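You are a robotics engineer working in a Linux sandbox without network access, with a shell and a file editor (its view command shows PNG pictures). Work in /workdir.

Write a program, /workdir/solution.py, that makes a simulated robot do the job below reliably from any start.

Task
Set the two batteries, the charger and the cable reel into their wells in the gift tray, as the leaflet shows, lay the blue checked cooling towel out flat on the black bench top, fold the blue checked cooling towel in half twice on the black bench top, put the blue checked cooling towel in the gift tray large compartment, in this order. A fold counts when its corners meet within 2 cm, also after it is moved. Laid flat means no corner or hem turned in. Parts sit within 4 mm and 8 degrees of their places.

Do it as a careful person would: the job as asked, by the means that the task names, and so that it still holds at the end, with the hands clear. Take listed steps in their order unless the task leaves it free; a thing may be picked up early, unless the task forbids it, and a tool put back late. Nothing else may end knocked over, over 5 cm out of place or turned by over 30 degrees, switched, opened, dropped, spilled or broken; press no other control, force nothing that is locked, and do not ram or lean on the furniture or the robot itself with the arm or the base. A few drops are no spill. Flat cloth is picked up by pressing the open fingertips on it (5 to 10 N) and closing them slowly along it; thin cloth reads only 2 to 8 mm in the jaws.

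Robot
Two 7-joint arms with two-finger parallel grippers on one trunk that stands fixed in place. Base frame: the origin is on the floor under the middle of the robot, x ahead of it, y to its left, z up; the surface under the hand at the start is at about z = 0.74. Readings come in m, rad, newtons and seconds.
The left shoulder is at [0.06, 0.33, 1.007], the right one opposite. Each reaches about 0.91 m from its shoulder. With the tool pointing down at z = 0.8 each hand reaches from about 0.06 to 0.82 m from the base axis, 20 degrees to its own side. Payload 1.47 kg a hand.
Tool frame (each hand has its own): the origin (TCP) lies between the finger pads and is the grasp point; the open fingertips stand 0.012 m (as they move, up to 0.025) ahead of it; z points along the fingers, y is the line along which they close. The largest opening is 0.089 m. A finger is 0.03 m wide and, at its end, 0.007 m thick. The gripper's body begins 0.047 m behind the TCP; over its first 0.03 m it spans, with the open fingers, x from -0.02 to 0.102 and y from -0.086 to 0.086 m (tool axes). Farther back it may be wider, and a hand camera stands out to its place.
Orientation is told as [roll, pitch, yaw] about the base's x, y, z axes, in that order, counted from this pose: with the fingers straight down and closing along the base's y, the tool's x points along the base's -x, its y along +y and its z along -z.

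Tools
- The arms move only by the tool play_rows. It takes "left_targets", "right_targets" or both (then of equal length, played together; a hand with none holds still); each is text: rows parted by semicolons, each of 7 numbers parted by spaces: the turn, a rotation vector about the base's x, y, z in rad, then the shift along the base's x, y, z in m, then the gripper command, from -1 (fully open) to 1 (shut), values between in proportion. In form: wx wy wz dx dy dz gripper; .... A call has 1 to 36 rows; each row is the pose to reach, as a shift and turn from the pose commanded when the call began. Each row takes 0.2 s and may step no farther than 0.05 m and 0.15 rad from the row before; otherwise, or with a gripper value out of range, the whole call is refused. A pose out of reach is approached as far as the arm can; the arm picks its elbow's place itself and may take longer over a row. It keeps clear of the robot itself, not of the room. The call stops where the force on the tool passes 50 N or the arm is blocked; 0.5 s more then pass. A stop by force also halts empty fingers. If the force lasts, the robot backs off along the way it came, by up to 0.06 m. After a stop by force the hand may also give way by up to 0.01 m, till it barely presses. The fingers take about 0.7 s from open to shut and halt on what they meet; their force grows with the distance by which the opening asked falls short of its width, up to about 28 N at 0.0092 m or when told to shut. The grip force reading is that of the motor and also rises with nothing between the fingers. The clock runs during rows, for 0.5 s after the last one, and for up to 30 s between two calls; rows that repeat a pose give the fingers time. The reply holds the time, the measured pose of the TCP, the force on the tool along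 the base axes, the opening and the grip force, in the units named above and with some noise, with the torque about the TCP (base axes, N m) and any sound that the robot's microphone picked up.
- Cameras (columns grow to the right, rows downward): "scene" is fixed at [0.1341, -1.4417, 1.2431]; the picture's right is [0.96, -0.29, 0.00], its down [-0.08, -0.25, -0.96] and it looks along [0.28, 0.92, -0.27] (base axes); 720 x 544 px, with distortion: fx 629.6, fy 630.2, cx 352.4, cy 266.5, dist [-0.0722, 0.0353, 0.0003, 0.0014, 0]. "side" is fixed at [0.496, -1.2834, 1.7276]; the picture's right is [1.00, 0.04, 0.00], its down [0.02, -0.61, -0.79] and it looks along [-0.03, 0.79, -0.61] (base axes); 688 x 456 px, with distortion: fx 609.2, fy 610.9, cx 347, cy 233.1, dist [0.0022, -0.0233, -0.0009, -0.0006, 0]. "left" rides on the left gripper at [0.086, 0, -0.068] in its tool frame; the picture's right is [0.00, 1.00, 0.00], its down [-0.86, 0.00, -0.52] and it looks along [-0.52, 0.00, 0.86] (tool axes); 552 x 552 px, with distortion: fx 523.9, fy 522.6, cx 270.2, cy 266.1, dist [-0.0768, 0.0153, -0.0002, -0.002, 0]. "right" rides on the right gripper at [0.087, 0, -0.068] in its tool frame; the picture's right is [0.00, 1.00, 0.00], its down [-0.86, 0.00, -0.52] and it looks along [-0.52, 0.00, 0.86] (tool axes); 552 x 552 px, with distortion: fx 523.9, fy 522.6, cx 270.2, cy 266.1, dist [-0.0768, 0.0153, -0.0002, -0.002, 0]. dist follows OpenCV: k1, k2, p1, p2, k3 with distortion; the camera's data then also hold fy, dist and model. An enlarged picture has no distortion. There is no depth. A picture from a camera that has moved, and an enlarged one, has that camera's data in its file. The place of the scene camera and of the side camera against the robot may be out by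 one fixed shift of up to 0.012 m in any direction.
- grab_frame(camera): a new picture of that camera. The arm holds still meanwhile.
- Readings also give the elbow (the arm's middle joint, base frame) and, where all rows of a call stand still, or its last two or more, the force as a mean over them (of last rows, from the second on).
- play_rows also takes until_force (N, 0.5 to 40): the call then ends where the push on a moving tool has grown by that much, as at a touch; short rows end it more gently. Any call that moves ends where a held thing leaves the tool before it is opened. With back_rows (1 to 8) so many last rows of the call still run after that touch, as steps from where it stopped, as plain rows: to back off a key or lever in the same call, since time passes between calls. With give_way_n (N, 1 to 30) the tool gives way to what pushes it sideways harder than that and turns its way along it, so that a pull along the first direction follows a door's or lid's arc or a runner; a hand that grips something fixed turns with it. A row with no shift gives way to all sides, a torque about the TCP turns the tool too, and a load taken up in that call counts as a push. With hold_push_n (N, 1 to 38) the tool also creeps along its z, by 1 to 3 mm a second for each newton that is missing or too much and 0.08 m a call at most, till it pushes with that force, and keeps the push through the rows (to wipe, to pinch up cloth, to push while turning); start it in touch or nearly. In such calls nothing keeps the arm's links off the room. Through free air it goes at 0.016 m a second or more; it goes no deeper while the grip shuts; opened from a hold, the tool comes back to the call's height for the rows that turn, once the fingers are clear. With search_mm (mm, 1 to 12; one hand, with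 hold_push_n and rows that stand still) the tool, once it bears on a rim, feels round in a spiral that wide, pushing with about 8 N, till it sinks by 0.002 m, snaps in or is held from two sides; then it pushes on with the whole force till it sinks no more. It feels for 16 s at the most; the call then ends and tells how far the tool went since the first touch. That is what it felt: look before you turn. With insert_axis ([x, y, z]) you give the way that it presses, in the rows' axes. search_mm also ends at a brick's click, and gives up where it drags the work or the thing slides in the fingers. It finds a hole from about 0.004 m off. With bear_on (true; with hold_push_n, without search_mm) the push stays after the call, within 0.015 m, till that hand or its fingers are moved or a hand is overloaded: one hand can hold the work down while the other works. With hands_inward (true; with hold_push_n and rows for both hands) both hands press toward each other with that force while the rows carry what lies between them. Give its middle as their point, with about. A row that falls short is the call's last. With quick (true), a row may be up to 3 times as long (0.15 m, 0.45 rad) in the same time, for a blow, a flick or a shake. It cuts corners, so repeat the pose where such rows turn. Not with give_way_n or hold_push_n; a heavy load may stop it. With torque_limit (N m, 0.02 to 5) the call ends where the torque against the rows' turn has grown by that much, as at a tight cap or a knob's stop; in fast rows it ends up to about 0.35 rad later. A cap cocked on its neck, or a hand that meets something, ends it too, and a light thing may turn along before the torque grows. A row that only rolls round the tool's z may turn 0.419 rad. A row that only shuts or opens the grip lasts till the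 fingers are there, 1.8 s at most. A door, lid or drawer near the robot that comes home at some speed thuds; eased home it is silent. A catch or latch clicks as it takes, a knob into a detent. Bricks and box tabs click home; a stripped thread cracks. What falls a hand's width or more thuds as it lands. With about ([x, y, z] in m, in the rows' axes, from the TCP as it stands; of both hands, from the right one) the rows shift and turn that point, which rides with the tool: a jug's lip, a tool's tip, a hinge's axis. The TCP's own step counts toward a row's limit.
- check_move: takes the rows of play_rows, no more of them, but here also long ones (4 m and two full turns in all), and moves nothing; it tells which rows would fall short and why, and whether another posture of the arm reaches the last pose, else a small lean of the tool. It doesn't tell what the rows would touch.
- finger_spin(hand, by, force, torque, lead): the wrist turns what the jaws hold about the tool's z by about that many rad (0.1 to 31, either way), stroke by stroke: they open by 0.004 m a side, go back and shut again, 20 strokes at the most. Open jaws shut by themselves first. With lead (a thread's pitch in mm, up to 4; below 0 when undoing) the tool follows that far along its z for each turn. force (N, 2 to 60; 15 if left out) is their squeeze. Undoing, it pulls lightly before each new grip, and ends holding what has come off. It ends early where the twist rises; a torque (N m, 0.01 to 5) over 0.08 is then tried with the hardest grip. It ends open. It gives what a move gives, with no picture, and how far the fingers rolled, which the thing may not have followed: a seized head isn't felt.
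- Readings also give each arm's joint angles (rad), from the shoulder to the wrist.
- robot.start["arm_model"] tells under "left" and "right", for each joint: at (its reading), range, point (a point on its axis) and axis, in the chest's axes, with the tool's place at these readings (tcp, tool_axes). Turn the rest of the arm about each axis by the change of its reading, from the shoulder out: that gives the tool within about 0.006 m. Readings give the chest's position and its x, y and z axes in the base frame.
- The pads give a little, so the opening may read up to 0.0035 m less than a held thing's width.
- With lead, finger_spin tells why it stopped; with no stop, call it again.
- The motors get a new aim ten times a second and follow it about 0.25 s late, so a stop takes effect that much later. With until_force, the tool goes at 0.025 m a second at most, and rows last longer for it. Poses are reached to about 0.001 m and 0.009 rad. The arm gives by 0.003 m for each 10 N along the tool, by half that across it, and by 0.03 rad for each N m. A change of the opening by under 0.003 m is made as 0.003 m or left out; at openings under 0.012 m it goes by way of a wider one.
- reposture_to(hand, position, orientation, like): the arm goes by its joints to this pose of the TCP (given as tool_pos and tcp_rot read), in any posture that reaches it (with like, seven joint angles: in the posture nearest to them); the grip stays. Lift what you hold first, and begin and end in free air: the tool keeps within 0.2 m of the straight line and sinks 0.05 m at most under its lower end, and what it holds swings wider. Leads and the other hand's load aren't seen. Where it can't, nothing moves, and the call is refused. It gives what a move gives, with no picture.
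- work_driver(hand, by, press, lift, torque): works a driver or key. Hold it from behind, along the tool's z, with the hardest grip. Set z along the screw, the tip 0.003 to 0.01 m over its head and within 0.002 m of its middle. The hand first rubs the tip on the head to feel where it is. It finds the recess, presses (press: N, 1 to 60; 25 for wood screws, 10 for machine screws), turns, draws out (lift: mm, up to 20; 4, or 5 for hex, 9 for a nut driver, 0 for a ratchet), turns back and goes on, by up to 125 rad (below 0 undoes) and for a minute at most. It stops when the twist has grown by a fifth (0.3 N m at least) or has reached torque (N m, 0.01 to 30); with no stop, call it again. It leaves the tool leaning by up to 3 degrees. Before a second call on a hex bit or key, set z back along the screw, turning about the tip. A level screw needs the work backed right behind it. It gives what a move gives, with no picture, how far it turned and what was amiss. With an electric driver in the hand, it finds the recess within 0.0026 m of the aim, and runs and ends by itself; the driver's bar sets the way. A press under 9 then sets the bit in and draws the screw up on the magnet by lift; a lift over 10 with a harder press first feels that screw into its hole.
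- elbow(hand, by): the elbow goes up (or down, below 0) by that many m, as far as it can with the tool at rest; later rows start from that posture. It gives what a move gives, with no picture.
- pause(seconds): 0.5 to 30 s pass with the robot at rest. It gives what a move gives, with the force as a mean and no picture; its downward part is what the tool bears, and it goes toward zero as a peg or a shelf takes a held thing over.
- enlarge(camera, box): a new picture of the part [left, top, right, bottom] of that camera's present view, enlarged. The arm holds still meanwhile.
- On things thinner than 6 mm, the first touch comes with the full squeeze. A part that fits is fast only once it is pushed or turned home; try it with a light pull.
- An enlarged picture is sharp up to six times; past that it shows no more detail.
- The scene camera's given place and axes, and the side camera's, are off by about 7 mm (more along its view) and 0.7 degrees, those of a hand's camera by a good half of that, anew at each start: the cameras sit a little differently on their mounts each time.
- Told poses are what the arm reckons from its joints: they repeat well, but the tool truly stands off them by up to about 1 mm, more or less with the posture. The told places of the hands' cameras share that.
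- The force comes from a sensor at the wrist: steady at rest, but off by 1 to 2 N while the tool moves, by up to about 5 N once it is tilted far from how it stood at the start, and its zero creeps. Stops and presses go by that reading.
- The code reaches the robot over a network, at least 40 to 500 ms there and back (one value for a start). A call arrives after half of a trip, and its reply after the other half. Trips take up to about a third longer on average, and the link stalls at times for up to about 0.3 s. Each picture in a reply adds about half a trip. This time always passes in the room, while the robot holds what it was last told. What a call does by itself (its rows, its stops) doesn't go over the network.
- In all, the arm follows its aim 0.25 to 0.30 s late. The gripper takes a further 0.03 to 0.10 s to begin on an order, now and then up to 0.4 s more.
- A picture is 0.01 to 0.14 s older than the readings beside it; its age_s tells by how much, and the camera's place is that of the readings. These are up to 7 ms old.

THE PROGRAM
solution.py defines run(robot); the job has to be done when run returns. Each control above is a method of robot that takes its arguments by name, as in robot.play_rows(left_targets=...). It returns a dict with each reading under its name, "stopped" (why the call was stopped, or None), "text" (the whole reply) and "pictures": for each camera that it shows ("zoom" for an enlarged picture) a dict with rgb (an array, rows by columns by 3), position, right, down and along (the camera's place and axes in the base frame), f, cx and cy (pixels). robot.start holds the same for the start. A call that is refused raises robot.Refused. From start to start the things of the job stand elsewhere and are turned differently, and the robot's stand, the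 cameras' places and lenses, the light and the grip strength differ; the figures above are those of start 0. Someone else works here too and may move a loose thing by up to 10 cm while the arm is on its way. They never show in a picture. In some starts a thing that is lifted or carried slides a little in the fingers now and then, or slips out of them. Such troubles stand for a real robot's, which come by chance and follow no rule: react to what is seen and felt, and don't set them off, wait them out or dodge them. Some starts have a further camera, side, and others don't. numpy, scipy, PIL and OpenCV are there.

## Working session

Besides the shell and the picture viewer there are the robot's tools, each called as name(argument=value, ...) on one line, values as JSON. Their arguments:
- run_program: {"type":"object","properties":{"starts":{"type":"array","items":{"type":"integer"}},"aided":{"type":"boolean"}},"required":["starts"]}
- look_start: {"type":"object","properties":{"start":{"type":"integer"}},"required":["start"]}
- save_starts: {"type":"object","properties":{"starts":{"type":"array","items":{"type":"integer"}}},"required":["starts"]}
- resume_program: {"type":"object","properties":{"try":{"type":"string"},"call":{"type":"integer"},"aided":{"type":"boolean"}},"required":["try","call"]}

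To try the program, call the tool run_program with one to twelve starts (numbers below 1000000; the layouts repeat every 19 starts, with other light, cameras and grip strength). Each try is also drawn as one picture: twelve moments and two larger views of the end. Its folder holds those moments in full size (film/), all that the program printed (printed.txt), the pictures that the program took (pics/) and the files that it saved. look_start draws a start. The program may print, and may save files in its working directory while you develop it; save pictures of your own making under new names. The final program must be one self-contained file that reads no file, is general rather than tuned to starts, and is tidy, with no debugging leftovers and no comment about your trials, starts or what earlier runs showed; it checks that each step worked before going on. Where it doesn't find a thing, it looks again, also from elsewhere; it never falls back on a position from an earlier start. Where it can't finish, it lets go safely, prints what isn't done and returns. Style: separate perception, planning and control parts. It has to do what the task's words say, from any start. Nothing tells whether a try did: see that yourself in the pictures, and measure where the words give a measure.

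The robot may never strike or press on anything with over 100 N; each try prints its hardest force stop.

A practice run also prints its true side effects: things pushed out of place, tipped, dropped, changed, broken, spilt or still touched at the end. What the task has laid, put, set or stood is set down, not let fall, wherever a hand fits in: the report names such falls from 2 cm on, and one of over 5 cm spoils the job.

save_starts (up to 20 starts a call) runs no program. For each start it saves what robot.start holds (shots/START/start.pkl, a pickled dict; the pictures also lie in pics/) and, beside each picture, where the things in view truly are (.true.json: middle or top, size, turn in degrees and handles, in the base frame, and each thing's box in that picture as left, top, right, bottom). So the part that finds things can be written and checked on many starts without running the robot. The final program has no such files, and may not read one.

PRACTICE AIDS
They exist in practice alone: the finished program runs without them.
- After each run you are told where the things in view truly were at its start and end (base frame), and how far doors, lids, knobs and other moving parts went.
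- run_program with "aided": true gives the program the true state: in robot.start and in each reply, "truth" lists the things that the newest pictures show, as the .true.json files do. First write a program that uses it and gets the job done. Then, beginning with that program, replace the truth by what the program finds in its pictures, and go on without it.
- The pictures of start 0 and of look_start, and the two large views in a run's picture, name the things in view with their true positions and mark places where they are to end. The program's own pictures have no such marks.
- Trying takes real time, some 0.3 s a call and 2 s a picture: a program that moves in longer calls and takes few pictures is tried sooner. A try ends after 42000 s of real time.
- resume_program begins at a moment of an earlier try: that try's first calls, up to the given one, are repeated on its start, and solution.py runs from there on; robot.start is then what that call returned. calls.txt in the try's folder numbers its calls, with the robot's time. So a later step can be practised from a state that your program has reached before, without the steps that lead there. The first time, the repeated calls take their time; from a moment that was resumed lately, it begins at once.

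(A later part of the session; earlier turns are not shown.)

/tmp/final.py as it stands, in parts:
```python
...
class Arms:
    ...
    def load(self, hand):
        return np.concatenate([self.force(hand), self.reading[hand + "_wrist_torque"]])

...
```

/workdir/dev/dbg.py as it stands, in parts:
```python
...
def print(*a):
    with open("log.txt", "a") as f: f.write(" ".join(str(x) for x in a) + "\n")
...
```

```bash
cd /workdir/dev; cat d_ctl.py; cat dbg2.py; cat a_head.py | head -60
```

```text
# ---------------------------------------------------------------- control
class Arms:
    """Moves the hands through poses and keeps the newest readings."""

    def __init__(self, robot):
        self.robot = robot
        self.reading = robot.start
        self.pose = {}
        for hand in HANDS:
            self.pose[hand] = Pose(np.zeros(3), 0.0, opening=robot.start[hand + "_opening"])
        self._take(robot.start)

    def _take(self, reply):
        self.reading = reply
        for hand, old in self.pose.items():
            axes = Rotation.from_euler("xyz", reply[hand + "_tcp_rot"]).as_matrix() @ TOOL_DOWN
            self.pose[hand] = Pose.from_axes(reply[hand + "_tool_pos"], axes, old.yaw, old.opening)

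    def opening(self, hand):
        return self.reading[hand + "_opening"]

    def force(self, hand):
        return np.array(self.reading.get(hand + "_mean force", self.reading[hand + "_force"]))

    def load(self, hand):
        return np.concatenate([self.force(hand), self.reading[hand + "_wrist_torque"]])

    def _rows(self, hand, poses):
        start = self.pose[hand]
        rows = []
        for pose in poses:
            turn = Rotation.from_matrix(pose.axes @ start.axes.T).as_rotvec()
            grip = np.clip(1 - 2 * pose.opening / FULL_OPENING, -1, 1)
            rows.append(" ".join("%.5f" % v for v in (*turn, *(pose.p - start.p), grip)))
        return "; ".join(rows)

    def _sample(self, paths, step, turn, jaw):
        """Cuts the hands' waypoint lists into rows of equal number."""
        rows = {hand: [] for hand in paths}
        last = {hand: self.pose[hand] for hand in paths}
        for goals in zip(*paths.values()):
            goals = dict(zip(paths, goals))
            count = max(max(np.linalg.norm(goals[h].p - last[h].p) / step,
                            last[h].turn_to(goals[h]) / turn,
                            abs(goals[h].opening - last[h].opening) / jaw) for h in paths)
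            count = max(1, math.ceil(count - 1e-6))
            for hand in paths:
                rows[hand] += [last[hand].toward(goals[hand], (k + 1) / count) for k in range(count)]
            last = goals
        return rows

    def move(self, paths, step=0.04, turn=0.14, jaw=0.03, settle=0, **options):
        """Takes each hand through its waypoints. Returns why it stopped early, or None."""
        paths = {h: [p] if isinstance(p, Pose) else list(p) for h, p in paths.items()}
        for hand in paths:
            paths[hand] += paths[hand][-1:] * settle
        for _ in range(8):
            rows = self._sample(paths, step, turn, jaw)
            count = min(36, *map(len, rows.values()))
            while count > 1 and any(self.pose[h].turn_to(p) > 3.0 for h in rows for p in rows[h][:count]):
                count -= 1
            reply = self.robot.play_rows(
                **{h + "_targets": self._rows(h, rows[h][:count]) for h in rows}, **options)
            for hand in rows:
                old, new = self.pose[hand], rows[hand][count - 1]
                self.pose[hand] = old.but(yaw=(old.yaw + new.yaw) / 2, opening=new.opening)
            self._take(reply)
            paths = {hand: rows[hand][count:] for hand in rows}
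            if reply["stopped"] or not any(paths.values()):
                break
        return reply["stopped"]

    def pause(self, seconds):
        self._take(self.robot.pause(seconds=seconds))

    def swing(self, hand, pose):
        """Takes a hand to a pose by its joints, ending with the elbow up and the wrist untwisted."""
        azimuth = angle_of(wrist_offset(hand, pose))
        side = -1 if hand == "left" else 1
        like = [side * azimuth, -0.1, 0.0, 1.9, 0.0, 1.2, side * (azimuth - pose.yaw) - math.pi]
        turn = Rotation.from_matrix(pose.axes @ TOOL_DOWN).as_euler("xyz")
        reply = self.robot.reposture_to(hand=hand, position=pose.p.tolist(), orientation=turn.tolist(), like=like)
        self.pose[hand] = self.pose[hand].but(yaw=pose.yaw)
        self._take(reply)

    def is_twisted(self, hand):
        joints = self.reading[hand + "_joint angles"]
        return abs(joints[2]) > 0.9 or abs(joints[4]) > 0.7 or joints[5] < 0

    def straighten(self, hand):
        """Brings a drifted arm back to its plain posture, with the hand where it is."""
        if self.is_twisted(hand):
            with contextlib.suppress(self.robot.Refused):
                self.swing(hand, self.pose[hand])

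    def approach(self, goals):
        """Takes empty hands to their goals; long ways are made by the joints, so that the arms arrive untwisted."""
        for hand, goal in goals.items():
            now = self.pose[hand]
            if self.is_twisted(hand) or np.linalg.norm((goal.p - now.p)[:2]) > 0.15 or now.turn_to(goal) > 1.7:
                self.move({hand: within_reach(hand, now.at_z(max(now.p[2], 0.9)))})
                with contextlib.suppress(self.robot.Refused):
                    self.swing(hand, within_reach(hand, goal.at_z(max(goal.p[2], 0.92))))
        return self.travel(goals, clear=0.83)

    def is_at(self, hand, pose):
        return np.linalg.norm(self.pose[hand].p - pose.p) < 0.008 and self.pose[hand].turn_to(pose) < 0.06

    def travel(self, goals, clear=0.0):
        """Takes hands through free air, no lower on the way than `clear`, and sees that they arrive."""
        paths = {}
        for hand, goal in goals.items():
            now = self.pose[hand]
            path = [now.at_z(max(now.p[2], clear)), goal.at_z(max(goal.p[2], clear)), goal]
            paths[hand] = [within_reach(hand, pose) for pose in path]
        for _ in range(2):
            if self.move(paths) and any(np.linalg.norm(self.force(hand)) > 15 for hand in goals):
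                self.move({hand: self.pose[hand].shifted(0.05 * UP) for hand in goals})
            if all(self.is_at(hand, path[-1]) for hand, path in paths.items()):
                return True
            paths = {hand: path[1:] or path for hand, path in paths.items()}
        for hand, path in paths.items():
            if not self.is_at(hand, path[-1]):
                self.move({hand: self.pose[hand].at_z(max(self.pose[hand].p[2], 0.9))})
                try:
                    self.swing(hand, path[-1].at_z(max(path[-1].p[2], 0.9)))
                except self.robot.Refused:
                    return False
                self.move({hand: path[-1]})
        return all(self.is_at(hand, path[-1]) for hand, path in paths.items())


class Eyes:
    """Takes pictures with the hands' cameras and keeps what is known about their mounts."""

    def __init__(self, robot):
        self.robot = robot
        self.mount = {hand: np.zeros(6) for hand in HANDS}

    def look(self, hand):
        return View(self.robot.grab_frame(camera=hand)["pictures"][hand], self.mount[hand])


# ---- debug layer (not in the final file)
import time, pickle
T0 = time.time()
np.set_printoptions(precision=3, suppress=True, linewidth=200)
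def _fmt(x):
    if isinstance(x, (float, np.floating)): return "%.3f" % x
    if isinstance(x, (tuple, list)): return "(" + " ".join(_fmt(v) for v in x) + ")"
    return str(x)
def note(*a):
    with open("log.txt", "a") as f: f.write(" ".join(_fmt(x) for x in a) + "\n")
class _D: n = 0; calls = 0; truth = None; arms = None; area = None
_take0 = Arms._take
def _take(s, r): _D.arms = s; _take0(s, r)
Arms._take = _take
_move0 = Arms.move
def _move(s, paths, **k):
    r = _move0(s, paths, **k)
    for h, p in paths.items():
        g = p if isinstance(p, Pose) else list(p)[-1]
        if not r and 'hold_push_n' not in k and (np.linalg.norm(g.p - s.pose[h].p) > 0.009 or g.turn_to(s.pose[h]) > 0.05):
            note('SHORT', h, g.p, g.yaw, g.lean, s.pose[h].p, s.pose[h].yaw, s.pose[h].lean, s.reading[h + '_joint angles'])
    if r and 'changed by as much' not in r: note('STOP', r, s.reading['clock'], *[s.pose[h].p for h in paths])
    return r
Arms.move = _move
def _look(s, hand):
    r = s.robot.grab_frame(camera=hand)
    pic = dict(r['pictures'][hand]); pic['truth'] = _D.truth = r.get('truth'); pic['mount'] = s.mount[hand]
    if _D.area: pic['area'] = (_D.area.edge, _D.area.tray.centre, _D.area.tray.yaw)
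    pic['pose'] = {h: vars(p) for h, p in _D.arms.pose.items()}
    pickle.dump(pic, open('snap_%03d_%s.pkl' % (_D.n, hand), 'wb')); _D.n += 1
    return View(pic, s.mount[hand])
Eyes.look = _look
def trace(cls, *names):
    for name in names:
        def wrapped(*a, _f=getattr(cls, name), _n=name, **k):
            r = _f(*a, **k)
            d = (r.p, r.yaw, r.misfit * 1000) if isinstance(r, Part) else r if isinstance(r, (bool, float, type(None), np.bool_)) else type(r).__name__
            note('<', _n, 'snap', _D.n, 't %.0f real %.0f' % (_D.arms.reading['clock'], time.time() - T0), d)
            return r
        setattr(cls, name, wrapped)
_fm = fit_mount
def fit_mount(s):
    m, e = _fm(s); note('mount', s[0][1].kind.name, (m * 1000).round(1), e.round(1)); return m, e
trace(Bench, 'get_to_know')
trace(PartSetter, 'try_to_set')
def check_held(e, tray, old, o):
    ts = [t for t in _D.truth or [] if e.kind.name in t['name']]
    t = min(ts, key=lambda t: np.linalg.norm(t['centre'] - e.p), default=None)
    note('held', e.kind.name[:3], _D.n - 1, t and ((t['centre'] - e.p) * 1000).round(1), t and t['tilt'], 'o', o, 'tray', ((tray.centre - old.centre) * 1000).round(1), tray.quality)
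STILL = 1.0
def towel_truth():
    t = [t for t in _D.truth or [] if 'towel' in t['name']]
    if not t: return t
    c = np.array(t[0]['own_corners']); d = np.linalg.norm(c[:, None] - c, axis=2).max()
    return (str(c.round(3).tolist()).replace(' ', ''), t[0].get('lies_open'), 'spread %.0f' % (d * 1000) if d < 0.1 else '')
def resumed_bench(robot):
    """Rebuilds the program's state at a resumed moment from /workdir/dev/state."""
    b = Bench(robot)
    for h, sg in (('left', 1), ('right', -1)):
        j = robot.start[h + '_joint angles']
        b.arms.pose[h].yaw = wrap(b.arms.pose[h].yaw, angle_of(wrist_offset(h, b.arms.pose[h])) + sg * (math.pi + j[6]))
        if b.arms.opening(h) < 0.012 and robot.start[h + '_grip_force'] > 10: b.arms.pose[h].opening = 0.
    return b
CAP = 11000
mm = lambda v: (np.asarray(v) * 1000).round().astype(int)
def tips():
    t = [t for t in _D.truth or [] if 'towel' in t['name']]
    if not t: return ''
    c = np.array(t[0]['own_corners']); D = np.linalg.norm(c[:, None] - c, axis=2); f = lambda v: '%d,%d,%d' % tuple(mm(v))
    if D.max() < .15: return ' '.join(f(v - [*c.mean(0)[:2], .741]) for v in c) + ' SPREAD %.0f' % (D.max() * 1000)
    o = np.argsort(c[:, 1]); return ' '.join('%d%d:%s z%d' % (*sorted(p), f(c[max(p)] - c[min(p)]), 1000 * c[p, 2].max() - 741) for p in (o[:2], o[2:]))
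trace(Spreader, 'lay_out', 'lay_triangle', 'trail')
_sv = ClothHandler.survey
def _survey(s, *a, **k):
    _D.area = s.area
    if time.time() - T0 > CAP: raise Unfinished('time cap')
    r = _sv(s, *a, **k); sh = r.shape
    note('survey', _D.n - 1, 'call', _D.calls, r.area / TOWEL_LONG / TOWEL_SHORT, sh and ((sh.sides * 1000).round(), round(sh.ragged * 1000), [round(c.blunt * 1000) for c in sh.corners]), *((towel_truth() or []) if r.area > .07 or not sh else [tips()])); return r
ClothHandler.survey = _survey
def zoom(a, h, box=(176, 270, 376, 470)):
    r = a.robot.enlarge(camera=h, box=list(box))
    pic = dict(r['pictures']['zoom']); pic['truth'] = _D.truth = r.get('truth')
    pickle.dump(pic, open('snap_%03d_z%s.pkl' % (_D.n, h[0]), 'wb')); _D.n += 1
def peek(cloth, tag, hand='left'):
    cloth.eyes.look(hand); note(tag, _D.n - 1, *(towel_truth() or []), *[(tips_of(cloth.arms.pose[h]), cloth.arms.force(h)) for h in HANDS if cloth.holds(h)])
class Counting:
    def __init__(s, robot): s._r = robot
    def __getattr__(s, n):
        v = getattr(s._r, n)
        if n in ('start', 'Refused'): return v
        def f(**k):
            _D.calls += 1
            try: r = v(**k)
            except s._r.Refused as e:
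                pickle.dump((n, k, None), open('record.pkl', 'ab')); note('REFUSED', n, str(e)[:100]); raise
            pickle.dump((n, k, {a: b for a, b in r.items() if a not in ('pictures', 'truth', 'text')}), open('record.pkl', 'ab'))
            return r
        return f
def scene(c, p, half=45, cam='scene'):
    pic = c.arms.robot.grab_frame(camera=cam)['pictures'][cam]; u, v = View(pic).pixels(p)
    r = c.arms.robot.enlarge(camera=cam, box=[int(u - half), int(v - half), int(u + half), int(v + half)])
    pic = dict(r['pictures']['zoom']); pic['truth'] = _D.truth = r.get('truth')
    pickle.dump(pic, open('snap_%03d_zs.pkl' % _D.n, 'wb')); _D.n += 1
_tr0 = Arms.travel
def _travel(s, goals, clear=0.0):
    j0 = {h: s.reading[h + '_joint angles'] for h in goals}
    r = _tr0(s, goals, clear)
    for h in goals:
        j = s.reading[h + '_joint angles']
        if JOINTS and (abs(j[2]) > 0.7 or abs(j[4]) > 0.7): note('J', h, s.pose[h].p, s.pose[h].yaw, np.round(j0[h][:6], 1), np.round(j[:6], 1))
    return r
Arms.travel = _travel
JOINTS = False
def true_part(kind, xy):
    ts = [t for t in _D.truth or [] if kind.name in t['name']]
    if kind is BATTERY and len(ts) > 1: return [(t['centre'], t['tilt']) for t in ts]
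    return [(t['centre'], t['yaw'], t['tilt']) for t in ts]
trace(PartSetter, 'clear_tray', 'take_out')
def rel(tag, cloth=None, hand=None):
    """corners relative to the lowest one, mm"""
    t = [t for t in _D.truth or [] if 'towel' in t['name']]
    if not t: return note(tag, _D.n - 1, 'no truth')
    c = np.array(t[0]['own_corners']); d = np.linalg.norm(c[:, None] - c, axis=2).max()
    note(tag, _D.n - 1, c.mean(0)[:2], ' '.join('%d,%d,%d' % tuple(v) for v in ((c - [*c.mean(0)[:2], .741]) * 1000).round()), 'SPREAD %.0f' % (d * 1000))
import contextlib
import functools
import itertools
import math
from dataclasses import dataclass, replace

import cv2
import numpy as np
from scipy import ndimage
from scipy.optimize import least_squares
from scipy.spatial.transform import Rotation

HANDS = ("left", "right")
SIDE = {"left": 1, "right": -1}
FULL_OPENING = 0.089
TOOL_DOWN = np.diag([-1.0, 1.0, -1.0])
SHOULDER = {"left": np.array([0.06, 0.33]), "right": np.array([0.06, -0.33])}
UP = np.array([0.0, 0.0, 1.0])
BENCH_Z = 0.74
LEAST_STRETCH, MOST_STRETCH = 0.14, 0.625
MOUNT_SPREAD = np.array([0.003, 0.003, 0.003, 0.005, 0.005, 0.005])


def unit(v):
    v = np.asarray(v, float)
    return v / max(np.linalg.norm(v), 1e-12)


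def heading(angle):
    return np.array([np.cos(angle), np.sin(angle)])


def angle_of(v):
    return math.atan2(v[1], v[0])


def wrap(angle, around=0.0, period=2 * math.pi):
    """The equivalent of an angle that lies nearest to `around`."""
    return around + (angle - around + period / 2) % period - period / 2


def left_of(v):
    return np.array([-v[1], v[0]])


def at_height(xy, z):
    return np.array([xy[0], xy[1], z])


def bounding_box(outline):
    """The smallest rectangle round an outline: its middle, the direction of its length, its length and width."""
    middle, sides, turn = cv2.minAreaRect(np.float32(outline * 1000))
    yaw = math.radians(turn) + (math.pi / 2 if sides[0] < sides[1] else 0.0)
    return np.array(middle) / 1000, yaw, max(sides) / 1000, min(sides) / 1000


def disc(size):
    return cv2.getStructuringElement(cv2.MORPH_ELLIPSE, (round(size) | 1,) * 2)
```

```bash
cd /workdir/dev; python3 t26.py '096_*' | grep -E "==|tray|quart" | awk '/==/{if(p)print p; print; p=""} /quart/{p=$0} /tray/{if(p)print p; p=""; print}' ; cat t26.py | head -30; cat t16.py; cat raw.py
```

```text
== 096_start79 VARIANT (1 0.000) 
  56 quart   -3  -4  0 |   -1  -1  2 |   -1  -2  7 |   -1  -3  9 | S9
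  69 tray     0   0  4 |    0  -3  6 |   -1  -2 10 |    0  -2 12 | S8
  71 tray     0   0  4 |    1  -3  6 |   -1  -2 11 |    1  -2 12 | S8
== 096_start80 VARIANT (1 0.005) 
  57 quart   -1  -2  6 |   -1   3  7 |   -2  55  7 |  -16  41 26 | S57
== 096_start81 VARIANT (0 0.005) 
  64 quart   -1  -3  5 |    0  -1  6 |    0   0  9 |   -2   0 11 | S7
  77 tray     0   0  9 |    2  -2 10 |    1  -2 13 |    3   0 14 | S6
  78 tray     0   0  9 |    2  -2 10 |    1  -2 13 |    3   0 14 | S6
== 096_start82 VARIANT (1 0.000) 
  61 quart   -6  -5  0 |   -3   0  5 |   -5   0  9 |   -6  -1 11 | S12
  74 tray     0   0  4 |    2  -4  9 |    2  -1 14 |    3   2 16 | S13
  76 tray     0   0  4 |    3  -4  9 |    2  -1 14 |    3   1 16 | S12
== 096_start83 VARIANT (1 0.005) 
  60 quart   -3  -4  7 |    4  -2  3 |    0   0  9 |   -2  -1 12 | S11
  73 tray     0   0 11 |    0  -6  8 |    1  -7 12 |    3  -4 17 | S10
  75 tray     0   0 11 |    0  -7  8 |    2  -7 12 |    4  -4 16 | S9
== 096_start84 VARIANT (0 0.005) 
  95 quart   -5  -4  7 |    2  -2  3 |   -1  -7  7 |   -3  -6  7 | S8
 108 tray     0   0 10 |    0  -7  8 |   -4  -3 13 |    1   1 12 | S9
 110 tray     0   0 10 |    1  -7  7 |   -3  -4 12 |    1   0 12 | S9
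== 096_start85 VARIANT (1 0.000) 
== 096_start86 VARIANT (1 0.005) 
== 096_start87 VARIANT (0 0.005) 
  55 quart    1  -6  0 |   -2  -2  4 |   -1   1 11 |    0  -1 13 | S14
  68 tray     0   0  4 |    2   1 10 |    4   0 17 |    5   1 18 | S15
  70 tray     0   0  4 |    2   1 10 |    4   0 17 |    6   2 18 | S15
== 096_start88 VARIANT (1 0.000) 
  65 quart    4  -3  3 |    3   0  4 |    9  -7  4 |    8  -1  7 | S9
  78 tray     0   0  7 |    4  -1  8 |   -4  -4  8 |    0  -1 11 | S9
  80 tray     0   0  7 |    3   0  8 |   -4  -5  8 |    0   0 11 | S9
== 096_start89 VARIANT (1 0.005) 
  57 quart    0  -3  0 |    5  -1  2 |    4  -6  1 |    1  -4  9 | S9
  70 tray     0   0  4 |    1  -6  6 |   -3  -3  5 |    0   0 12 | S9
  72 tray     0   0  4 |    2  -5  6 |   -3  -4  5 |    0   0 12 | S9
== 096_start90 VARIANT (0 0.005) 
  75 quart    6  -2  0 |    1   3  0 |    3   3  8 |    5   4 14 | S15
  88 tray     0   0  4 |    1   2  5 |    2   2 11 |    6  -3 21 | S18
  90 tray     0   0  4 |    2   2  5 |    2   2 11 |    6  -3 21 | S18
"""t26.py GLOB: corners (NR FR FL NL) through the folding stages, mm, relative to NR of the flat towel (left pair: to NL while half)"""
from ld import *
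import re,sys
for d in sorted(glob.glob('/workdir/runs/%s/'%sys.argv[1])):
    L=open(d+'log.txt').read().split('\n'); print('==',d.split('/')[-2],*[l[:18] for l in L if l.startswith('VARIANT')]); order=None; last=None
    for l in L:
        m=re.match(r'(survey|in tray|packed|stage) (\d+)',l)
        if l.startswith('== fold_length'): 
            if last is None: continue
            C=last; o=np.argsort(C[:,0]); n=sorted(o[:2],key=lambda k:C[k,1]); f=sorted(o[2:],key=lambda k:C[k,1]); order=[n[0],f[0],f[1],n[1]]; ref=C[order].copy()
            print(' flat z',(1000*C[order,2]-741).round().astype(int),'idx',order[0],order[1]); continue
        if l.startswith(('hover','pinched','feel','slipped','left behind')) and order is not None and '-v' in sys.argv: print('    ',l[:70])
        if not m: continue
        t=tw(load(glob.glob(d+'snap_%03d_*.pkl'%int(m[2]))[0]))
        if not t: continue
        C=last=np.array(t['own_corners'])
        if order is None: continue
        C=C[order]; D=np.linalg.norm(C[:,None]-C,axis=2); f=lambda v:'%4d%4d%3d |'%tuple(np.round(v*1000))
        z=lambda r:np.array([r[0],r[1],.741])
        if m[1]=='stage':
            if D.max()>.15: print(' %3s %-7s'%(m[2],l.split()[2]),*[f(c-z(r)) for c,r in zip(C,ref[[0,0,3,3]])])
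            elif '-t' in sys.argv: print(' %3s %-7s'%(m[2],l.split()[2]),*[f(c-z(C[0])) for c in C],'S%.0f'%(D.max()*1000))
        elif m[1]!='survey': print(' %3s tray '%m[2],*[f(c-z(C[0])) for c in C],'S%.0f'%(D.max()*1000))
        elif D.max()<.12: print(' %3s quart'%m[2],*[f(c-z(ref[0])) for c in C],'S%.0f'%(D.max()*1000))
        elif D[0,1]<.08 and D[2,3]<.08: print(' %3s half '%m[2],*[f(c-z(r)) for c,r in zip(C,ref[[0,0,3,3]])])
        else: print(' %3s other'%m[2]); order=None if D[0,1]<.27 or D[0,3]<.37 else order
"""t16.py COLS SIZE HALF run:snaps  -> plan view round the towel (x up, y left), true corners marked"""
from env import *
ims=[];lab=[]; half=float(sys.argv[3])
for a in sys.argv[4:]:
    run,nums=a.split(':'); r,s=run.split('s')
    for n in nums.split(','):
        n,_,k=n.partition('/')
        p=load(glob.glob('/workdir/runs/%s_start%s/snap_%03d_*.pkl'%(r,s,int(n)))[0]); v=View(p,p['mount']); t=tw(p)
        C=np.array(t['own_corners']); c=C[[int(q) for q in k]].mean(0) if k else np.array(t['centre'])
        N=int(sys.argv[2]); g=(np.arange(N)-N/2)*2*half/N; X,Y=np.meshgrid(c[0]-g,c[1]-g,indexing='ij')
        im=np.clip(v.sample(np.dstack([X,Y,np.full(X.shape,.745)]))[...,::-1],0,255).astype(np.uint8).copy()
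        for i,q in enumerate(v.on_level(v.pixels(C),.745)):
            q=tuple(int(u) for u in ((c[:2]-q)*N/2/half+N/2)[::-1]); cv2.circle(im,q,3,(0,0,255),1); cv2.putText(im,'%d'%i,(q[0]+3,q[1]+12),0,.4,(0,255,255),1)
        ims.append(im); lab.append('%s:%s'%(run,n))
mont('/workdir/v/a.jpg',ims,int(sys.argv[1]),int(sys.argv[2]),labels=lab)
from ld import *
ims=[];lab=[]
for a in sys.argv[3:]:
    run,nums=a.split(':'); r,s=run.split('s')
    for n in nums.split(','):
        p=load(glob.glob('/workdir/runs/%s_start%s/snap_%03d_*.pkl'%(r,s,int(n)))[0])
        ims.append(marked(p)); lab.append('%s:%s'%(run,n))
mont('/workdir/v/a.jpg',ims,int(sys.argv[1]),int(sys.argv[2]),labels=lab)
```

```bash
cd /workdir/runs; for s in 95 101 97 99 91 100 94; do echo "#### $s"; awk '/== tow/{f=1} f{print} /put_in_tray/{f=0}' 097_start$s/log.txt | cut -c1-190 | head -30; done
```

```text
#### 95
== tow [0.428 0.209] 0.965
hover right 58 [0.428 0.209] [4.492 0.954] 3.337 1.364
  touch 4.000 2.523 5.460 35.355
  touch 5.000 2.530 8.860 25.423
  touch 6.013 2.554 8.630 -11.155
pinched 4.100
packed 59 (([ 0.452 -0.249] 3.142 0.198 0.158) 0.010) -8,17,6 -4,13,11 4,-17,8 8,-14,18 SPREAD 37
in tray 60 [-4 11] 1.273 -8,17,6 -4,13,11 4,-17,8 8,-14,18 SPREAD 37
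< put_in_tray snap 61 t 767 real 2806 True
== tow [0.427 0.207] 0.952
hover right 93 [0.427 0.207] [5.137 0.275] 3.386 1.252
  touch 4.000 2.620 5.330 37.709
  touch 5.000 2.630 9.180 12.723
  touch 5.315 2.640 8.990 -7.166
pinched 6.900
packed 94 (([ 0.461 -0.257] 0.067 0.198 0.159) 0.000) 2,-8,8 7,-4,14 -7,9,4 -2,3,13 SPREAD 20
centred 95 (([ 0.46  -0.239] 0.034 0.197 0.159) 0.016) 1,-7,8 6,-3,14 -7,9,4 -2,3,13 SPREAD 20
in tray 96 [13 12] 1.449 1,-7,8 6,-3,14 -7,9,4 -2,3,13 SPREAD 20
< put_in_tray snap 97 t 1507 real 5442 False
== tow [0.422 0.208] 0.962
hover right 138 [0.422 0.208] [6.395 0.724] 2.761 1.340
  touch 4.000 2.718 3.850 53.502
  touch 5.000 2.530 8.040 7.255
pinched 7.100
packed 139 (([ 0.481 -0.24 ] 3.009 0.200 0.151) -0.001) -3,2,10 -1,5,10 3,1,15 0,-7,16 SPREAD 13
centred 140 (([ 0.463 -0.24 ] 3.108 0.200 0.151) 0.021) -3,1,9 -1,4,9 3,1,15 1,-7,16 SPREAD 13
in tray 141 [4 6] 1.451 -3,1,9 -1,4,9 3,1,15 1,-7,16 SPREAD 13
< put_in_tray snap 142 t 2477 real 8759 True
#### 101
== tow [0.447 0.232] 0.930
hover right 71 [0.447 0.232] [ 3.833 -2.195] 3.227 1.300
  touch 4.000 2.418 4.810 34.010
  touch 5.000 2.427 9.170 9.552
pinched 2.800
packed 72 (([ 0.519 -0.129] 3.142 0.196 0.174) 0.000) 3,22,19 4,15,20 -5,-16,8 -2,-20,21 SPREAD 42
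< put_in_tray snap 73 t 944 real 3301 False
== tow [0.443 0.22 ] 0.926
hover right 157 [0.443 0.22 ] [ 5.642 -0.241] 2.931 1.322
  touch 4.000 2.416 4.090 20.939
  touch 4.697 1.728 8.490 6.852
pinched 7.200
packed 158 (([ 0.517 -0.138] 3.075 0.202 0.134) 0.021) -6,3,4 -6,-4,10 2,-5,12 10,5,17 SPREAD 20
in tray 159 [ 4 10] 1.447 -6,3,4 -6,-4,10 2,-5,12 10,5,17 SPREAD 20
< put_in_tray snap 160 t 3029 real 10999 True
#### 97
== tow [0.544 0.123] 0.970
hover right 72 [0.544 0.123] [3.264 1.366] 2.272 1.358
  touch 4.000 2.415 6.520 53.170
  touch 5.000 2.628 10.240 8.680
pinched 4.000
packed 73 (([ 0.62  -0.294] 3.072 0.192 0.137) 0.011) 3,1,14 -2,-1,13 2,-2,10 -2,1,5 SPREAD 10
in tray 74 [2 5] 1.446 3,1,14 -2,-1,13 2,-2,10 -2,1,5 SPREAD 10
< put_in_tray snap 75 t 1074 real 4207 True
== tow [0.545 0.132] 0.907
hover right 147 [0.545 0.132] [2.93  2.303] 2.999 1.354
  touch 4.000 2.518 5.630 28.374
  touch 5.000 2.525 9.570 6.596
pinched 2.700
packed 148 (([ 0.607 -0.298] 0.022 0.198 0.154) 0.012) -4,11,4 -3,9,6 3,-8,8 3,-11,10 SPREAD 24
in tray 149 [18  8] 1.426 -4,11,4 -3,9,6 3,-8,8 3,-11,10 SPREAD 24
< put_in_tray snap 150 t 2670 real 9817 False
#### 99
== tow [0.447 0.231] 0.940
hover right 88 [0.447 0.231] [ 1.723 -6.352] 1.012 1.141
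  touch 4.000 2.211 4.280 13.428
  touch 4.321 2.018 8.880 -3.990
pinched 6.800
packed 89 (([ 0.529 -0.202] 2.976 0.192 0.158) 0.002) -2,-8,14 6,-4,19 -5,8,4 1,4,6 SPREAD 22
centred 90 (([ 0.511 -0.19 ] 3.142 0.190 0.156) 0.019) 0,-8,13 6,-4,19 -5,7,4 0,4,6 SPREAD 22
in tray 91 [8 5] 1.437 0,-8,13 6,-4,19 -5,7,4 0,4,6 SPREAD 22
< put_in_tray snap 92 t 1568 real 5225 True
#### 91
== tow [0.445 0.229] 0.966
hover right 58 [0.445 0.229] [ 4.175 -1.518] 2.588 1.366
  touch 4.000 2.513 5.940 26.843
  touch 4.992 2.625 9.440 -3.260
pinched 6.500
packed 59 (([ 0.519 -0.201] 3.114 0.192 0.143) 0.015) 3,-3,11 -2,-5,7 1,4,6 -2,4,4 SPREAD 10
in tray 60 [4 7] 1.432 3,-3,11 -2,-5,7 1,4,6 -2,4,4 SPREAD 10
< put_in_tray snap 61 t 844 real 3202 True
== tow [0.443 0.237] 0.971
hover right 91 [0.443 0.237] [3.657 0.548] 3.434 1.300
  touch 4.000 2.511 6.240 47.835
  touch 5.000 2.730 9.870 10.582
pinched 6.500
packed 92 (([ 0.522 -0.197] 3.023 0.192 0.139) 0.007) 4,1,11 -2,-3,7 -1,-2,6 -2,3,4 SPREAD 9
in tray 93 [2 5] 1.453 4,1,11 -2,-3,7 -1,-2,6 -2,3,4 SPREAD 9
< put_in_tray snap 94 t 1587 real 6128 True
#### 100
== tow [0.448 0.231] 0.959
hover right 73 [0.448 0.231] [ 4.224 -1.899] 2.193 1.369
  touch 4.000 3.407 2.660 13.384
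  touch 4.319 2.625 6.560 12.807
  touch 4.619 2.522 8.000 8.027
pinched 4.400
packed 74 (([ 0.53  -0.139] 3.017 0.190 0.140) 0.002) 4,-1,21 -6,-5,12 5,2,14 -3,4,4 SPREAD 19
centred 75 (([ 0.529 -0.14 ] 3.007 0.189 0.140) 0.005) 2,-2,18 -5,-5,11 5,2,14 -1,4,4 SPREAD 16
centred 76 (([ 0.527 -0.139] 3.009 0.189 0.141) 0.005) 2,-2,18 -5,-5,11 5,2,14 -1,4,4 SPREAD 16
centred 77 (([ 0.526 -0.139] 3.048 0.190 0.141) 0.008) 2,-2,18 -5,-5,11 5,2,14 -1,5,4 SPREAD 16
in tray 78 [6 3] 1.439 2,-2,18 -5,-5,11 5,2,14 -1,5,4 SPREAD 16
< put_in_tray snap 79 t 954 real 3357 True
== tow [0.452 0.23 ] 0.905
hover right 148 [0.452 0.23 ] [ 4.376 -7.755] 1.164 1.300
  touch 4.000 2.418 1.920 -3.825
pinched 4.000
packed 149 (([ 0.533 -0.134] 2.930 0.187 0.150) 0.003) 2,1,19 -3,-5,24 0,3,6 0,0,7 SPREAD 20
centred 150 (([ 0.534 -0.134] 2.938 0.187 0.151) 0.005) 2,1,18 -3,-5,23 0,3,6 0,0,7 SPREAD 19
centred 151 (([ 0.533 -0.134] 2.941 0.187 0.151) 0.002) 2,1,18 -3,-5,23 0,3,6 0,0,7 SPREAD 19
centred 152 (([ 0.533 -0.134] 2.941 0.186 0.151) 0.005) 2,1,18 -3,-5,23 0,3,6 0,0,7 SPREAD 19
in tray 153 [4 1] 1.370 2,1,18 -3,-5,23 0,3,6 0,0,7 SPREAD 19
< put_in_tray snap 154 t 2676 real 8784 True
#### 94
== tow [0.495 0.112] 0.911
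hover right 96 [0.495 0.112] [  3.304 -10.954] 1.192 1.288
  touch 4.000 2.013 4.970 -21.226
pinched 3.900
packed 97 (([ 0.637 -0.337] 2.965 0.198 0.139) -0.002) -1,3,4 1,1,6 -4,-1,11 3,-3,21 SPREAD 18
centred 98 (([ 0.607 -0.343] 3.142 0.198 0.136) 0.023) -1,2,4 1,1,6 -4,-1,11 3,-1,22 SPREAD 19
in tray 99 [3 4] 1.361 -1,2,4 1,1,6 -4,-1,11 3,-1,22 SPREAD 19
< put_in_tray snap 100 t 1129 real 3397 True
```

```bash
cd /workdir/dev; python3 t16.py 4 380 .15 097s95:55,59 097s101:68,72 097s97:144,148 097s99:85,89; cd ../runs; for s in 79 81 82 83 84 87 88 89 90; do echo "$s: $(awk '/== tow/{f=1} f{print} /put_in_tray/{f=0}' 096_start$s/log.txt | grep -E 'touch|pinched' | tr '\n' ' ')"; done
```

```text
79:   touch 4.000 2.210 5.130 41.881   touch 5.000 2.033 8.960 9.118 pinched 4.800 
81:   touch 4.000 0.620 4.750 52.610   touch 5.000 0.630 8.790 16.654   touch 5.531 0.752 9.370 2.540 pinched 4.800 
82:   touch 4.000 2.315 5.390 45.967   touch 5.000 2.625 8.930 0.710 pinched 4.300 
83:   touch 4.000 2.616 4.650 41.349   touch 5.000 2.630 8.790 -1.197 pinched 6.000 
84:   touch 4.000 3.216 5.690 20.876   touch 4.694 3.118 9.320 15.332   touch 5.139 3.236 9.200 -7.646 pinched 4.300 
87:   touch 4.000 3.518 5.200 42.398   touch 5.000 3.528 8.750 3.093 pinched 3.900 
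88:   touch 4.000 1.920 5.550 30.705   touch 5.000 1.825 9.740 4.944 pinched 4.800 
89:   touch 4.000 1.913 5.530 19.700   touch 4.635 1.917 9.020 -2.426 pinched 6.500 
90:   touch 4.000 0.913 2.890 15.588   touch 4.429 0.615 7.920 -1.939 pinched 4.800 
```

View /workdir/v/a.jpg

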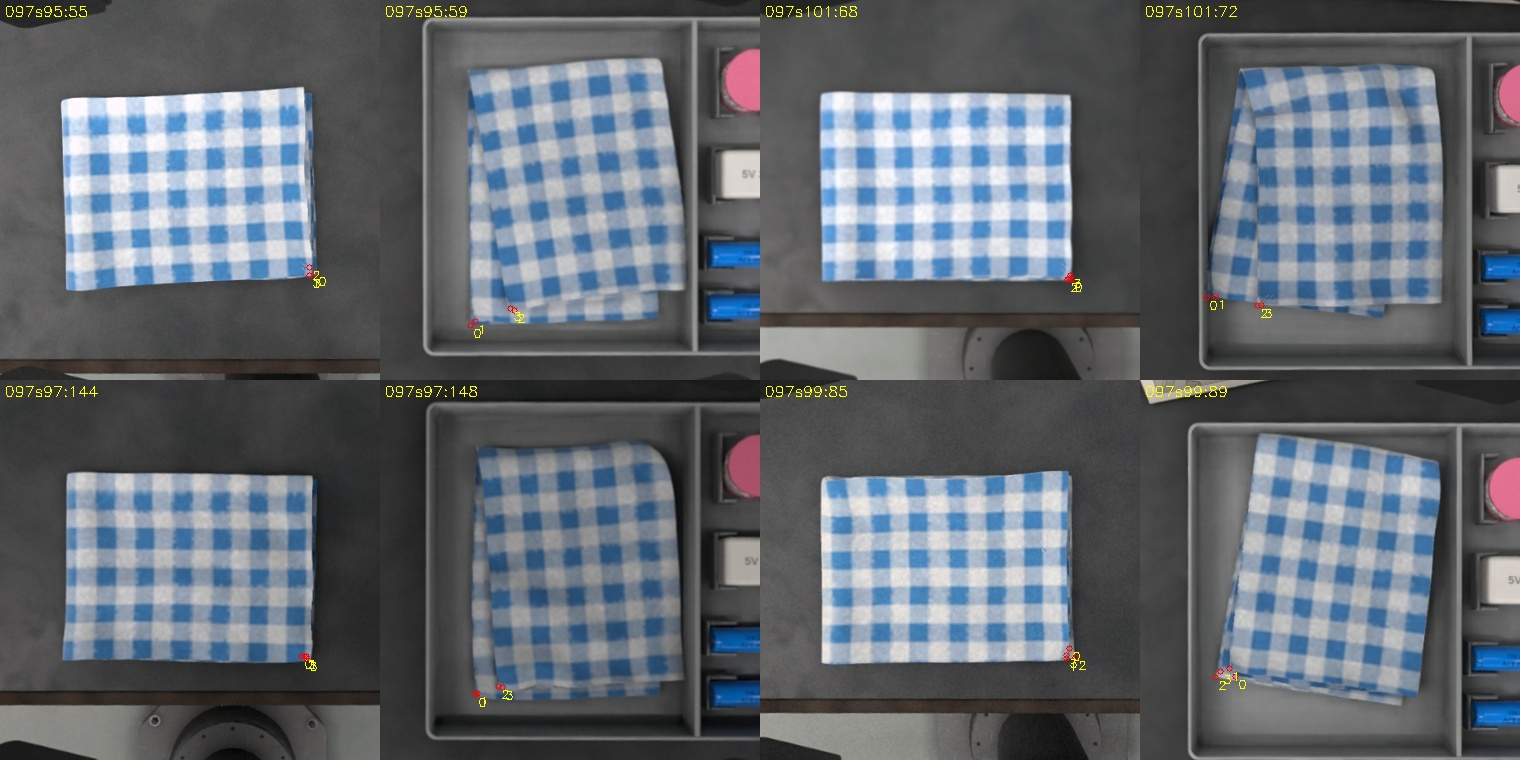

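```bash
cd /workdir/dev; ls -t old | head -8; ls ../runs/096_start79 | grep -v snap_; ls old/v96 old/v95 2>/dev/null | head -40; for f in c_cloth e_cloth b_cloth x5; do diff old/v96/$f.py $f.py; done | cut -c1-220
```

```text
v96
v95
v94
v92
v82
v67
v62
v59
calls.txt
film
film.png
log.txt
pics
printed.txt
solution.py
state.pkl
old/v95:
a_head.py
b_cloth.py
b_see.py
b_tray.py
c_cloth.py
c_ctl.py
c_plan.py
d_ctl.py
dbg2.py
e_cloth.py
e_parts.py
x5.py

old/v96:
a_head.py
b_cloth.py
b_see.py
b_tray.py
c_cloth.py
c_ctl.py
c_plan.py
d_ctl.py
dbg2.py
e_cloth.py
e_parts.py
x5.py
109c109
< TWO_LAYER_GRIP = Grip(0.06, 0.044, 9, 0.002, slack=0.012)
---
> TWO_LAYER_GRIP = Grip(0.06, 0.044, 9, 0.002, slide=0.005, slack=0.012)  # a taut lift would drag the top layer
134,139d133
< 
< 
< def holding_pose(hand, corner):
<     """The pose in which both fingers hold the layers together beside the near edge, at its right corner."""
<     along, across = corner.edges[::-1]
<     return tip_pose(hand, corner.p + 0.055 * along + 0.03 * across, 0.008, jaw_yaw(hand, Corner(corner.p, along)), opening=0.03)
92d91
<         stage(self, hand, "pressed")
94d92
<         stage(self, hand, "swept")
97d94
<         stage(self, hand, "shut")
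104d100
<         stage(self, hand, "lifted")
174,185d169
<     @contextlib.contextmanager
<     def held_down(self, hand, pose):
<         """Has a hand bear on the towel while the other works on it."""
<         arms = self.arms
<         arms.approach({hand: pose.shifted(0.05 * UP)})
<         arms.move({hand: pose}, step=0.012)
<         arms.move({hand: pose}, settle=3, hold_push_n=6, bear_on=True)
<         try:
<             yield
<         finally:
<             arms.move({hand: arms.pose[hand].at_z(0.85)})
< 
443,449c427
<             _D.stages = True
<             cloth.hover_over({"left": TWO_LAYER_GRIP}, {"left": spot}, {"left": jaw_yaw("left", spot)})
<             with cloth.held_down("right", holding_pose("right", corner)) if VARIANT[0] else contextlib.nullcontext():
<                 start = self.take_both_layers("left", spot)
<             cloth.bench.park("right")
<             stage(cloth, "left", "unheld")
<             _D.stages = False
---
>             start = self.take_both_layers("left", spot)
463,465c441,443
<         """Pinches an end of the towel until its lower layer no longer stays behind. Returns the pose at the pinch."""
<         cloth, grip, yaw = self.cloth, replace(TWO_LAYER_GRIP, slide=VARIANT[1]), jaw_yaw(hand, spot)
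<         stage(cloth, hand, "hover")
---
>         """Pinches an end of the towel until the jaws are full and no layer stays behind. Returns the pose at the pinch."""
>         cloth, grip, yaw = self.cloth, TWO_LAYER_GRIP, jaw_yaw(hand, spot)
>         cloth.hover_over({hand: grip}, {hand: spot}, {hand: yaw})
467,471c445,451
<             start = cloth.pinch(hand, grip, spot, yaw)
<             if not cloth.sheet(cloth.eyes.look(hand)).covers(spot.p + 0.01 * spot.inward):
<                 return start
<             note("left behind", _D.n - 1)
<             self.arms.move({hand: [start, grip.start(hand, spot, yaw)]}, jaw=0.012)
---
>             with contextlib.suppress(Slipped):
>                 start = cloth.pinch(hand, grip, spot, yaw)
>                 note("lifted", self.arms.opening(hand) * 1000)
>                 if self.arms.opening(hand) > 0.0032 and not cloth.sheet(cloth.eyes.look(hand)).covers(spot.p + 0.01 * spot.inward):
>                     return start
>                 note("left behind", _D.n - 1)
>                 self.arms.move({hand: [start, grip.start(hand, spot, yaw)]}, jaw=0.012)
477,480c457,463
<         hold, strokes = brushing_plan(corner)
<         with self.cloth.held_down("left", hold):
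<             for start, end in strokes:
<                 self.cloth.brush("right", start, end)
---
>         arms, (hold, strokes) = self.arms, brushing_plan(corner)
>         arms.approach({"left": hold.shifted(0.05 * UP)})
>         arms.move({"left": hold}, step=0.012)
>         arms.move({"left": hold}, settle=3, hold_push_n=6, bear_on=True)
>         for start, end in strokes:
>             self.cloth.brush("right", start, end)
>         arms.move({"left": arms.pose["left"].at_z(0.85)})
483,485c466,468
<         """Whether the open corner feels no thicker than the rest, as it would with a hidden tip tucked under."""
<         *at_corner, inside = self.cloth.feel_thickness("left", corner, (0.037, 0.028, 0.02, 0.012, 0.005, 0.075))
<         return max(at_corner) < inside + 0.0045
---
>         """Whether the open corner feels as it should: a hidden layer that ends short makes it thin, a tucked one thick."""
>         behind, tip, inside = self.cloth.feel_thickness("left", corner, (0.037, 0.02, 0.075))
>         return tip > (behind + inside) / 2 + 0.00015 and max(tip, behind) < inside + 0.003
529d511
<                 _D.stages = True
535,539c517
<                 path = towing_path(hand, start, bearing, tray)
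<                 for part in (path[:3], path[3:7], path[7:12], path[12:-8], path[-8:]) if len(path) > 21 else [path]:
<                     cloth.carry({hand: part}, step=0.025)
<                     stage(cloth, hand, "towed")
<                 _D.stages = False
---
>                 cloth.carry({hand: towing_path(hand, start, bearing, tray)}, step=0.025)
573c551
<         return room_in_compartment(seen, tray) > 0.0 and top.score > 0.8 and top.gap_to(outer) < 0.016
---
>         return room_in_compartment(seen, tray) > 0.0 and top.score > 0.8 and top.gap_to(outer) < 0.015
580c558
<     for lap in range(LAPS):
---
>     for lap in range(5):
7c7,25
< trace(ClothHandler, 'shake_out'); trace(Folder, 'put_in_tray')
---
> trace(ClothHandler, 'shake_out'); trace(Folder, 'put_in_tray', 'fold_twice')
> FORCE = True
> def force(name):
>     f = getattr(Folder, name); n = [0]
>     def g(s):
>         r = f(s); n[0] += 1
>         if n[0] == 1 and not _D.again: note('FORCED', name, r); return False
>         return r
>     setattr(Folder, name, g)
> _D.again = False
> _so = ClothHandler.shake_out
> def _shake(s):
>     _D.again = _D.again or _D.folded; return _so(s)
> ClothHandler.shake_out = _shake
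> _D.folded = False
> _fi = Folder.__init__
> def _finit(s, *a):
>     _D.again = _D.folded; _D.folded = True; _fi(s, *a)
> Folder.__init__ = _finit
11,12c29,30
<     k = int(m[1]) if m else int(abs(robot.start['left_tool_pos'][0] + robot.start['right_tool_pos'][1]) * 1e4 + .5)
<     VARIANT[:] = [(0, .005), (1, 0.), (1, .005)][k % 3]; note('VARIANT', VARIANT, os.getcwd())
---
>     if FORCE: force('put_in_tray' if not m or int(m[1]) % 3 else 'fold_twice')
>     pickle.dump({a: b for a, b in robot.start.items() if a not in ('pictures', 'truth', 'text')}, open('record.pkl', 'wb'))
```

```bash
cd /workdir/dev; python3 t26.py '096_start8[13479]' -t | grep -E "==|pressed|swept|shut|lifted|towed|tray" | grep -E "==|S[0-9]"
```

```text
== 096_start81 VARIANT (0 0.005) 
  68 pressed    0   0  4 |    1   1  5 |    1   3  8 |   -1   3 10 | S7
  69 swept      0   0  4 |    1   1  5 |    1   3  8 |   -1   4  9 | S6
  70 shut       0   0  5 |    1   1  5 |    1   3  8 |   -1   4  9 | S6
  71 lifted     0   0  4 |    1   1  5 |    1   2  8 |   -1   3  9 | S6
  72 towed      0   0  5 |    1   1  6 |    1   3  9 |    0   4  9 | S6
  73 towed      0   0  5 |    1   0  6 |    2   2  8 |    2   4  9 | S6
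  74 towed      0   0  5 |    2   0  6 |    4   1  9 |    4   3  9 | S6
  75 towed      0   0  1 |    1  -2  3 |    2  -2  4 |    5  -2  4 | S6
  76 towed      0   0  9 |    2  -2 10 |    1  -2 13 |    3   0 14 | S6
  77 tray     0   0  9 |    2  -2 10 |    1  -2 13 |    3   0 14 | S6
  78 tray     0   0  9 |    2  -2 10 |    1  -2 13 |    3   0 14 | S6
== 096_start83 VARIANT (1 0.005) 
  64 pressed    0   0  6 |    7   1  3 |    5   3  8 |    2   3 12 | S10
  65 swept      0   0  6 |    7   1  3 |    5   3  8 |    2   3 11 | S10
  66 shut       0   0  6 |    7   1  3 |    5   3  8 |    2   4 11 | S10
  67 lifted     0   0  6 |    7   2  4 |    5   3  8 |    2   4 11 | S9
  68 towed      0   0  6 |    6   0  4 |    4   2  8 |    2   4 12 | S10
  69 towed      0   0  6 |    6  -3  4 |    5   0  8 |    3   3 11 | S10
  70 towed      0   0  6 |    3  -5  4 |    4  -2  8 |    4   1 11 | S9
  71 towed      0   0  1 |   -6  -5  2 |   -4  -6  7 |   -2  -3 12 | S12
  72 towed      0   0 11 |    0  -6  8 |    1  -7 12 |    3  -5 16 | S9
  73 tray     0   0 11 |    0  -6  8 |    1  -7 12 |    3  -4 17 | S10
  75 tray     0   0 11 |    0  -7  8 |    2  -7 12 |    4  -4 16 | S9
== 096_start84 VARIANT (0 0.005) 
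  99 pressed    0   0  7 |    7   2  3 |    5  -3  8 |    1  -1  8 | S8
 100 swept      0   0  6 |    7   2  3 |    5  -2  7 |    1   0  7 | S8
 101 shut       0   0  6 |    7   2  3 |    5  -3  7 |    1   0  8 | S8
 102 lifted     0   0  6 |    7   2  3 |    4  -3  7 |    1  -1  7 | S8
 103 towed      0   0  6 |    7   0  3 |    3  -4  7 |    1  -1  7 | S8
 104 towed      0   0  6 |    7  -3  3 |    2  -5  8 |    1  -1  8 | S8
 105 towed      0   0  6 |    3  -6  3 |   -2  -5  8 |    0  -1  8 | S8
 106 towed      0   0  3 |   -5  -6  2 |   -5   1  4 |    1  -1  4 | S8
 107 towed      0   0 10 |    0  -7  7 |   -4  -3 13 |    1   1 12 | S9
 108 tray     0   0 10 |    0  -7  8 |   -4  -3 13 |    1   1 12 | S9
 110 tray     0   0 10 |    1  -7  7 |   -3  -4 12 |    1   0 12 | S9
== 096_start87 VARIANT (0 0.005) 
  59 pressed    0   0  0 |   -3   4  5 |   -2   7 10 |   -2   6 13 | S14
  60 swept      0   0  0 |   -4   4  5 |   -3   7 11 |   -3   8 13 | S16
  61 shut       0   0  0 |   -4   4  5 |   -2   7 11 |   -3   8 13 | S16
  62 lifted     0   0  0 |   -4   4  5 |   -2   7 11 |   -3   7 13 | S15
  63 towed      0   0  0 |   -2   5  5 |    1   7 12 |    0   8 13 | S15
  64 towed      0   0  0 |    0   5  5 |    4   6 12 |    3   7 13 | S15
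  65 towed      0   0  0 |    2   5  5 |    6   3 12 |    7   4 13 | S15
  66 towed      0   0  0 |    4  -1  0 |    4  -2  3 |    5  -2  4 | S7
  67 towed      0   0  4 |    2   1 10 |    4   0 17 |    5   1 19 | S16
  68 tray     0   0  4 |    2   1 10 |    4   0 17 |    5   1 18 | S15
  70 tray     0   0  4 |    2   1 10 |    4   0 17 |    6   2 18 | S15
== 096_start89 VARIANT (1 0.005) 
  61 pressed    0   0  0 |    5   2  2 |    4  -3  1 |    1  -1  8 | S8
  62 swept      0   0  0 |    6   3  2 |    5  -3  1 |    2   0  8 | S8
  63 shut       0   0  0 |    5   3  2 |    4  -3  1 |    2   0  8 | S8
  64 lifted     0   0  0 |    5   2  2 |    4  -3  1 |    2   0  8 | S8
  65 towed      0   0  0 |    5   1  2 |    3  -5  1 |    1  -1  8 | S8
  66 towed      0   0  0 |    6  -1  2 |    1  -5  1 |    2   0  8 | S9
  67 towed      0   0  0 |    4  -5  2 |   -2  -5  1 |    0  -1  8 | S8
  68 towed      0   0  0 |   -3  -4  3 |   -2   0  1 |    3  -1  5 | S7
  69 towed      0   0  4 |    1  -6  6 |   -4  -3  5 |    0   0 12 | S9
  70 tray     0   0  4 |    1  -6  6 |   -3  -3  5 |    0   0 12 | S9
  72 tray     0   0  4 |    2  -5  6 |   -3  -4  5 |    0   0 12 | S9
```

```bash
cd /workdir/dev; python3 - <<'E'
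import pickle,glob,re
import numpy as np
def rec(d):
    f=open(d+'record.pkl','rb'); L=[]
    while True:
        try: L.append(pickle.load(f))
        except EOFError: return L
for d in sorted(glob.glob('/workdir/runs/097_*/')):
    L=rec(d)[1:]
    for i,(n,k,r) in enumerate(L):
        if n=='play_rows' and 'right_targets' in k and 'left_targets' not in k and r and k['right_targets'].count(';')>18 and all(float(x.split()[-1])==1 for x in k['right_targets'].split(';')) and L[i-1][2] and abs(L[i-1][2]['right_tool_pos'][2]-.785)<.004 and r['right_tool_pos'][2]<.83:
            o=[L[j][2]['right_opening']*1000 for j in range(i-4,i+2) if L[j][2] and 'right_opening' in L[j][2]]
            print(d[-4:-1],i,k['right_targets'].count(';')+1,np.round(o,1),'dt %.1f'%(r['clock']-L[i-1][2]['clock']),'grip',r['right_grip_force'],'gap %.2f'%(L[i-2][2]['clock']-L[i-3][2]['clock']))
E
```

```text
t95 396 36 [13.6  4.1  2.4  2.4  2.4  2.4] dt 7.9 grip 5.2 gap 1.00
```

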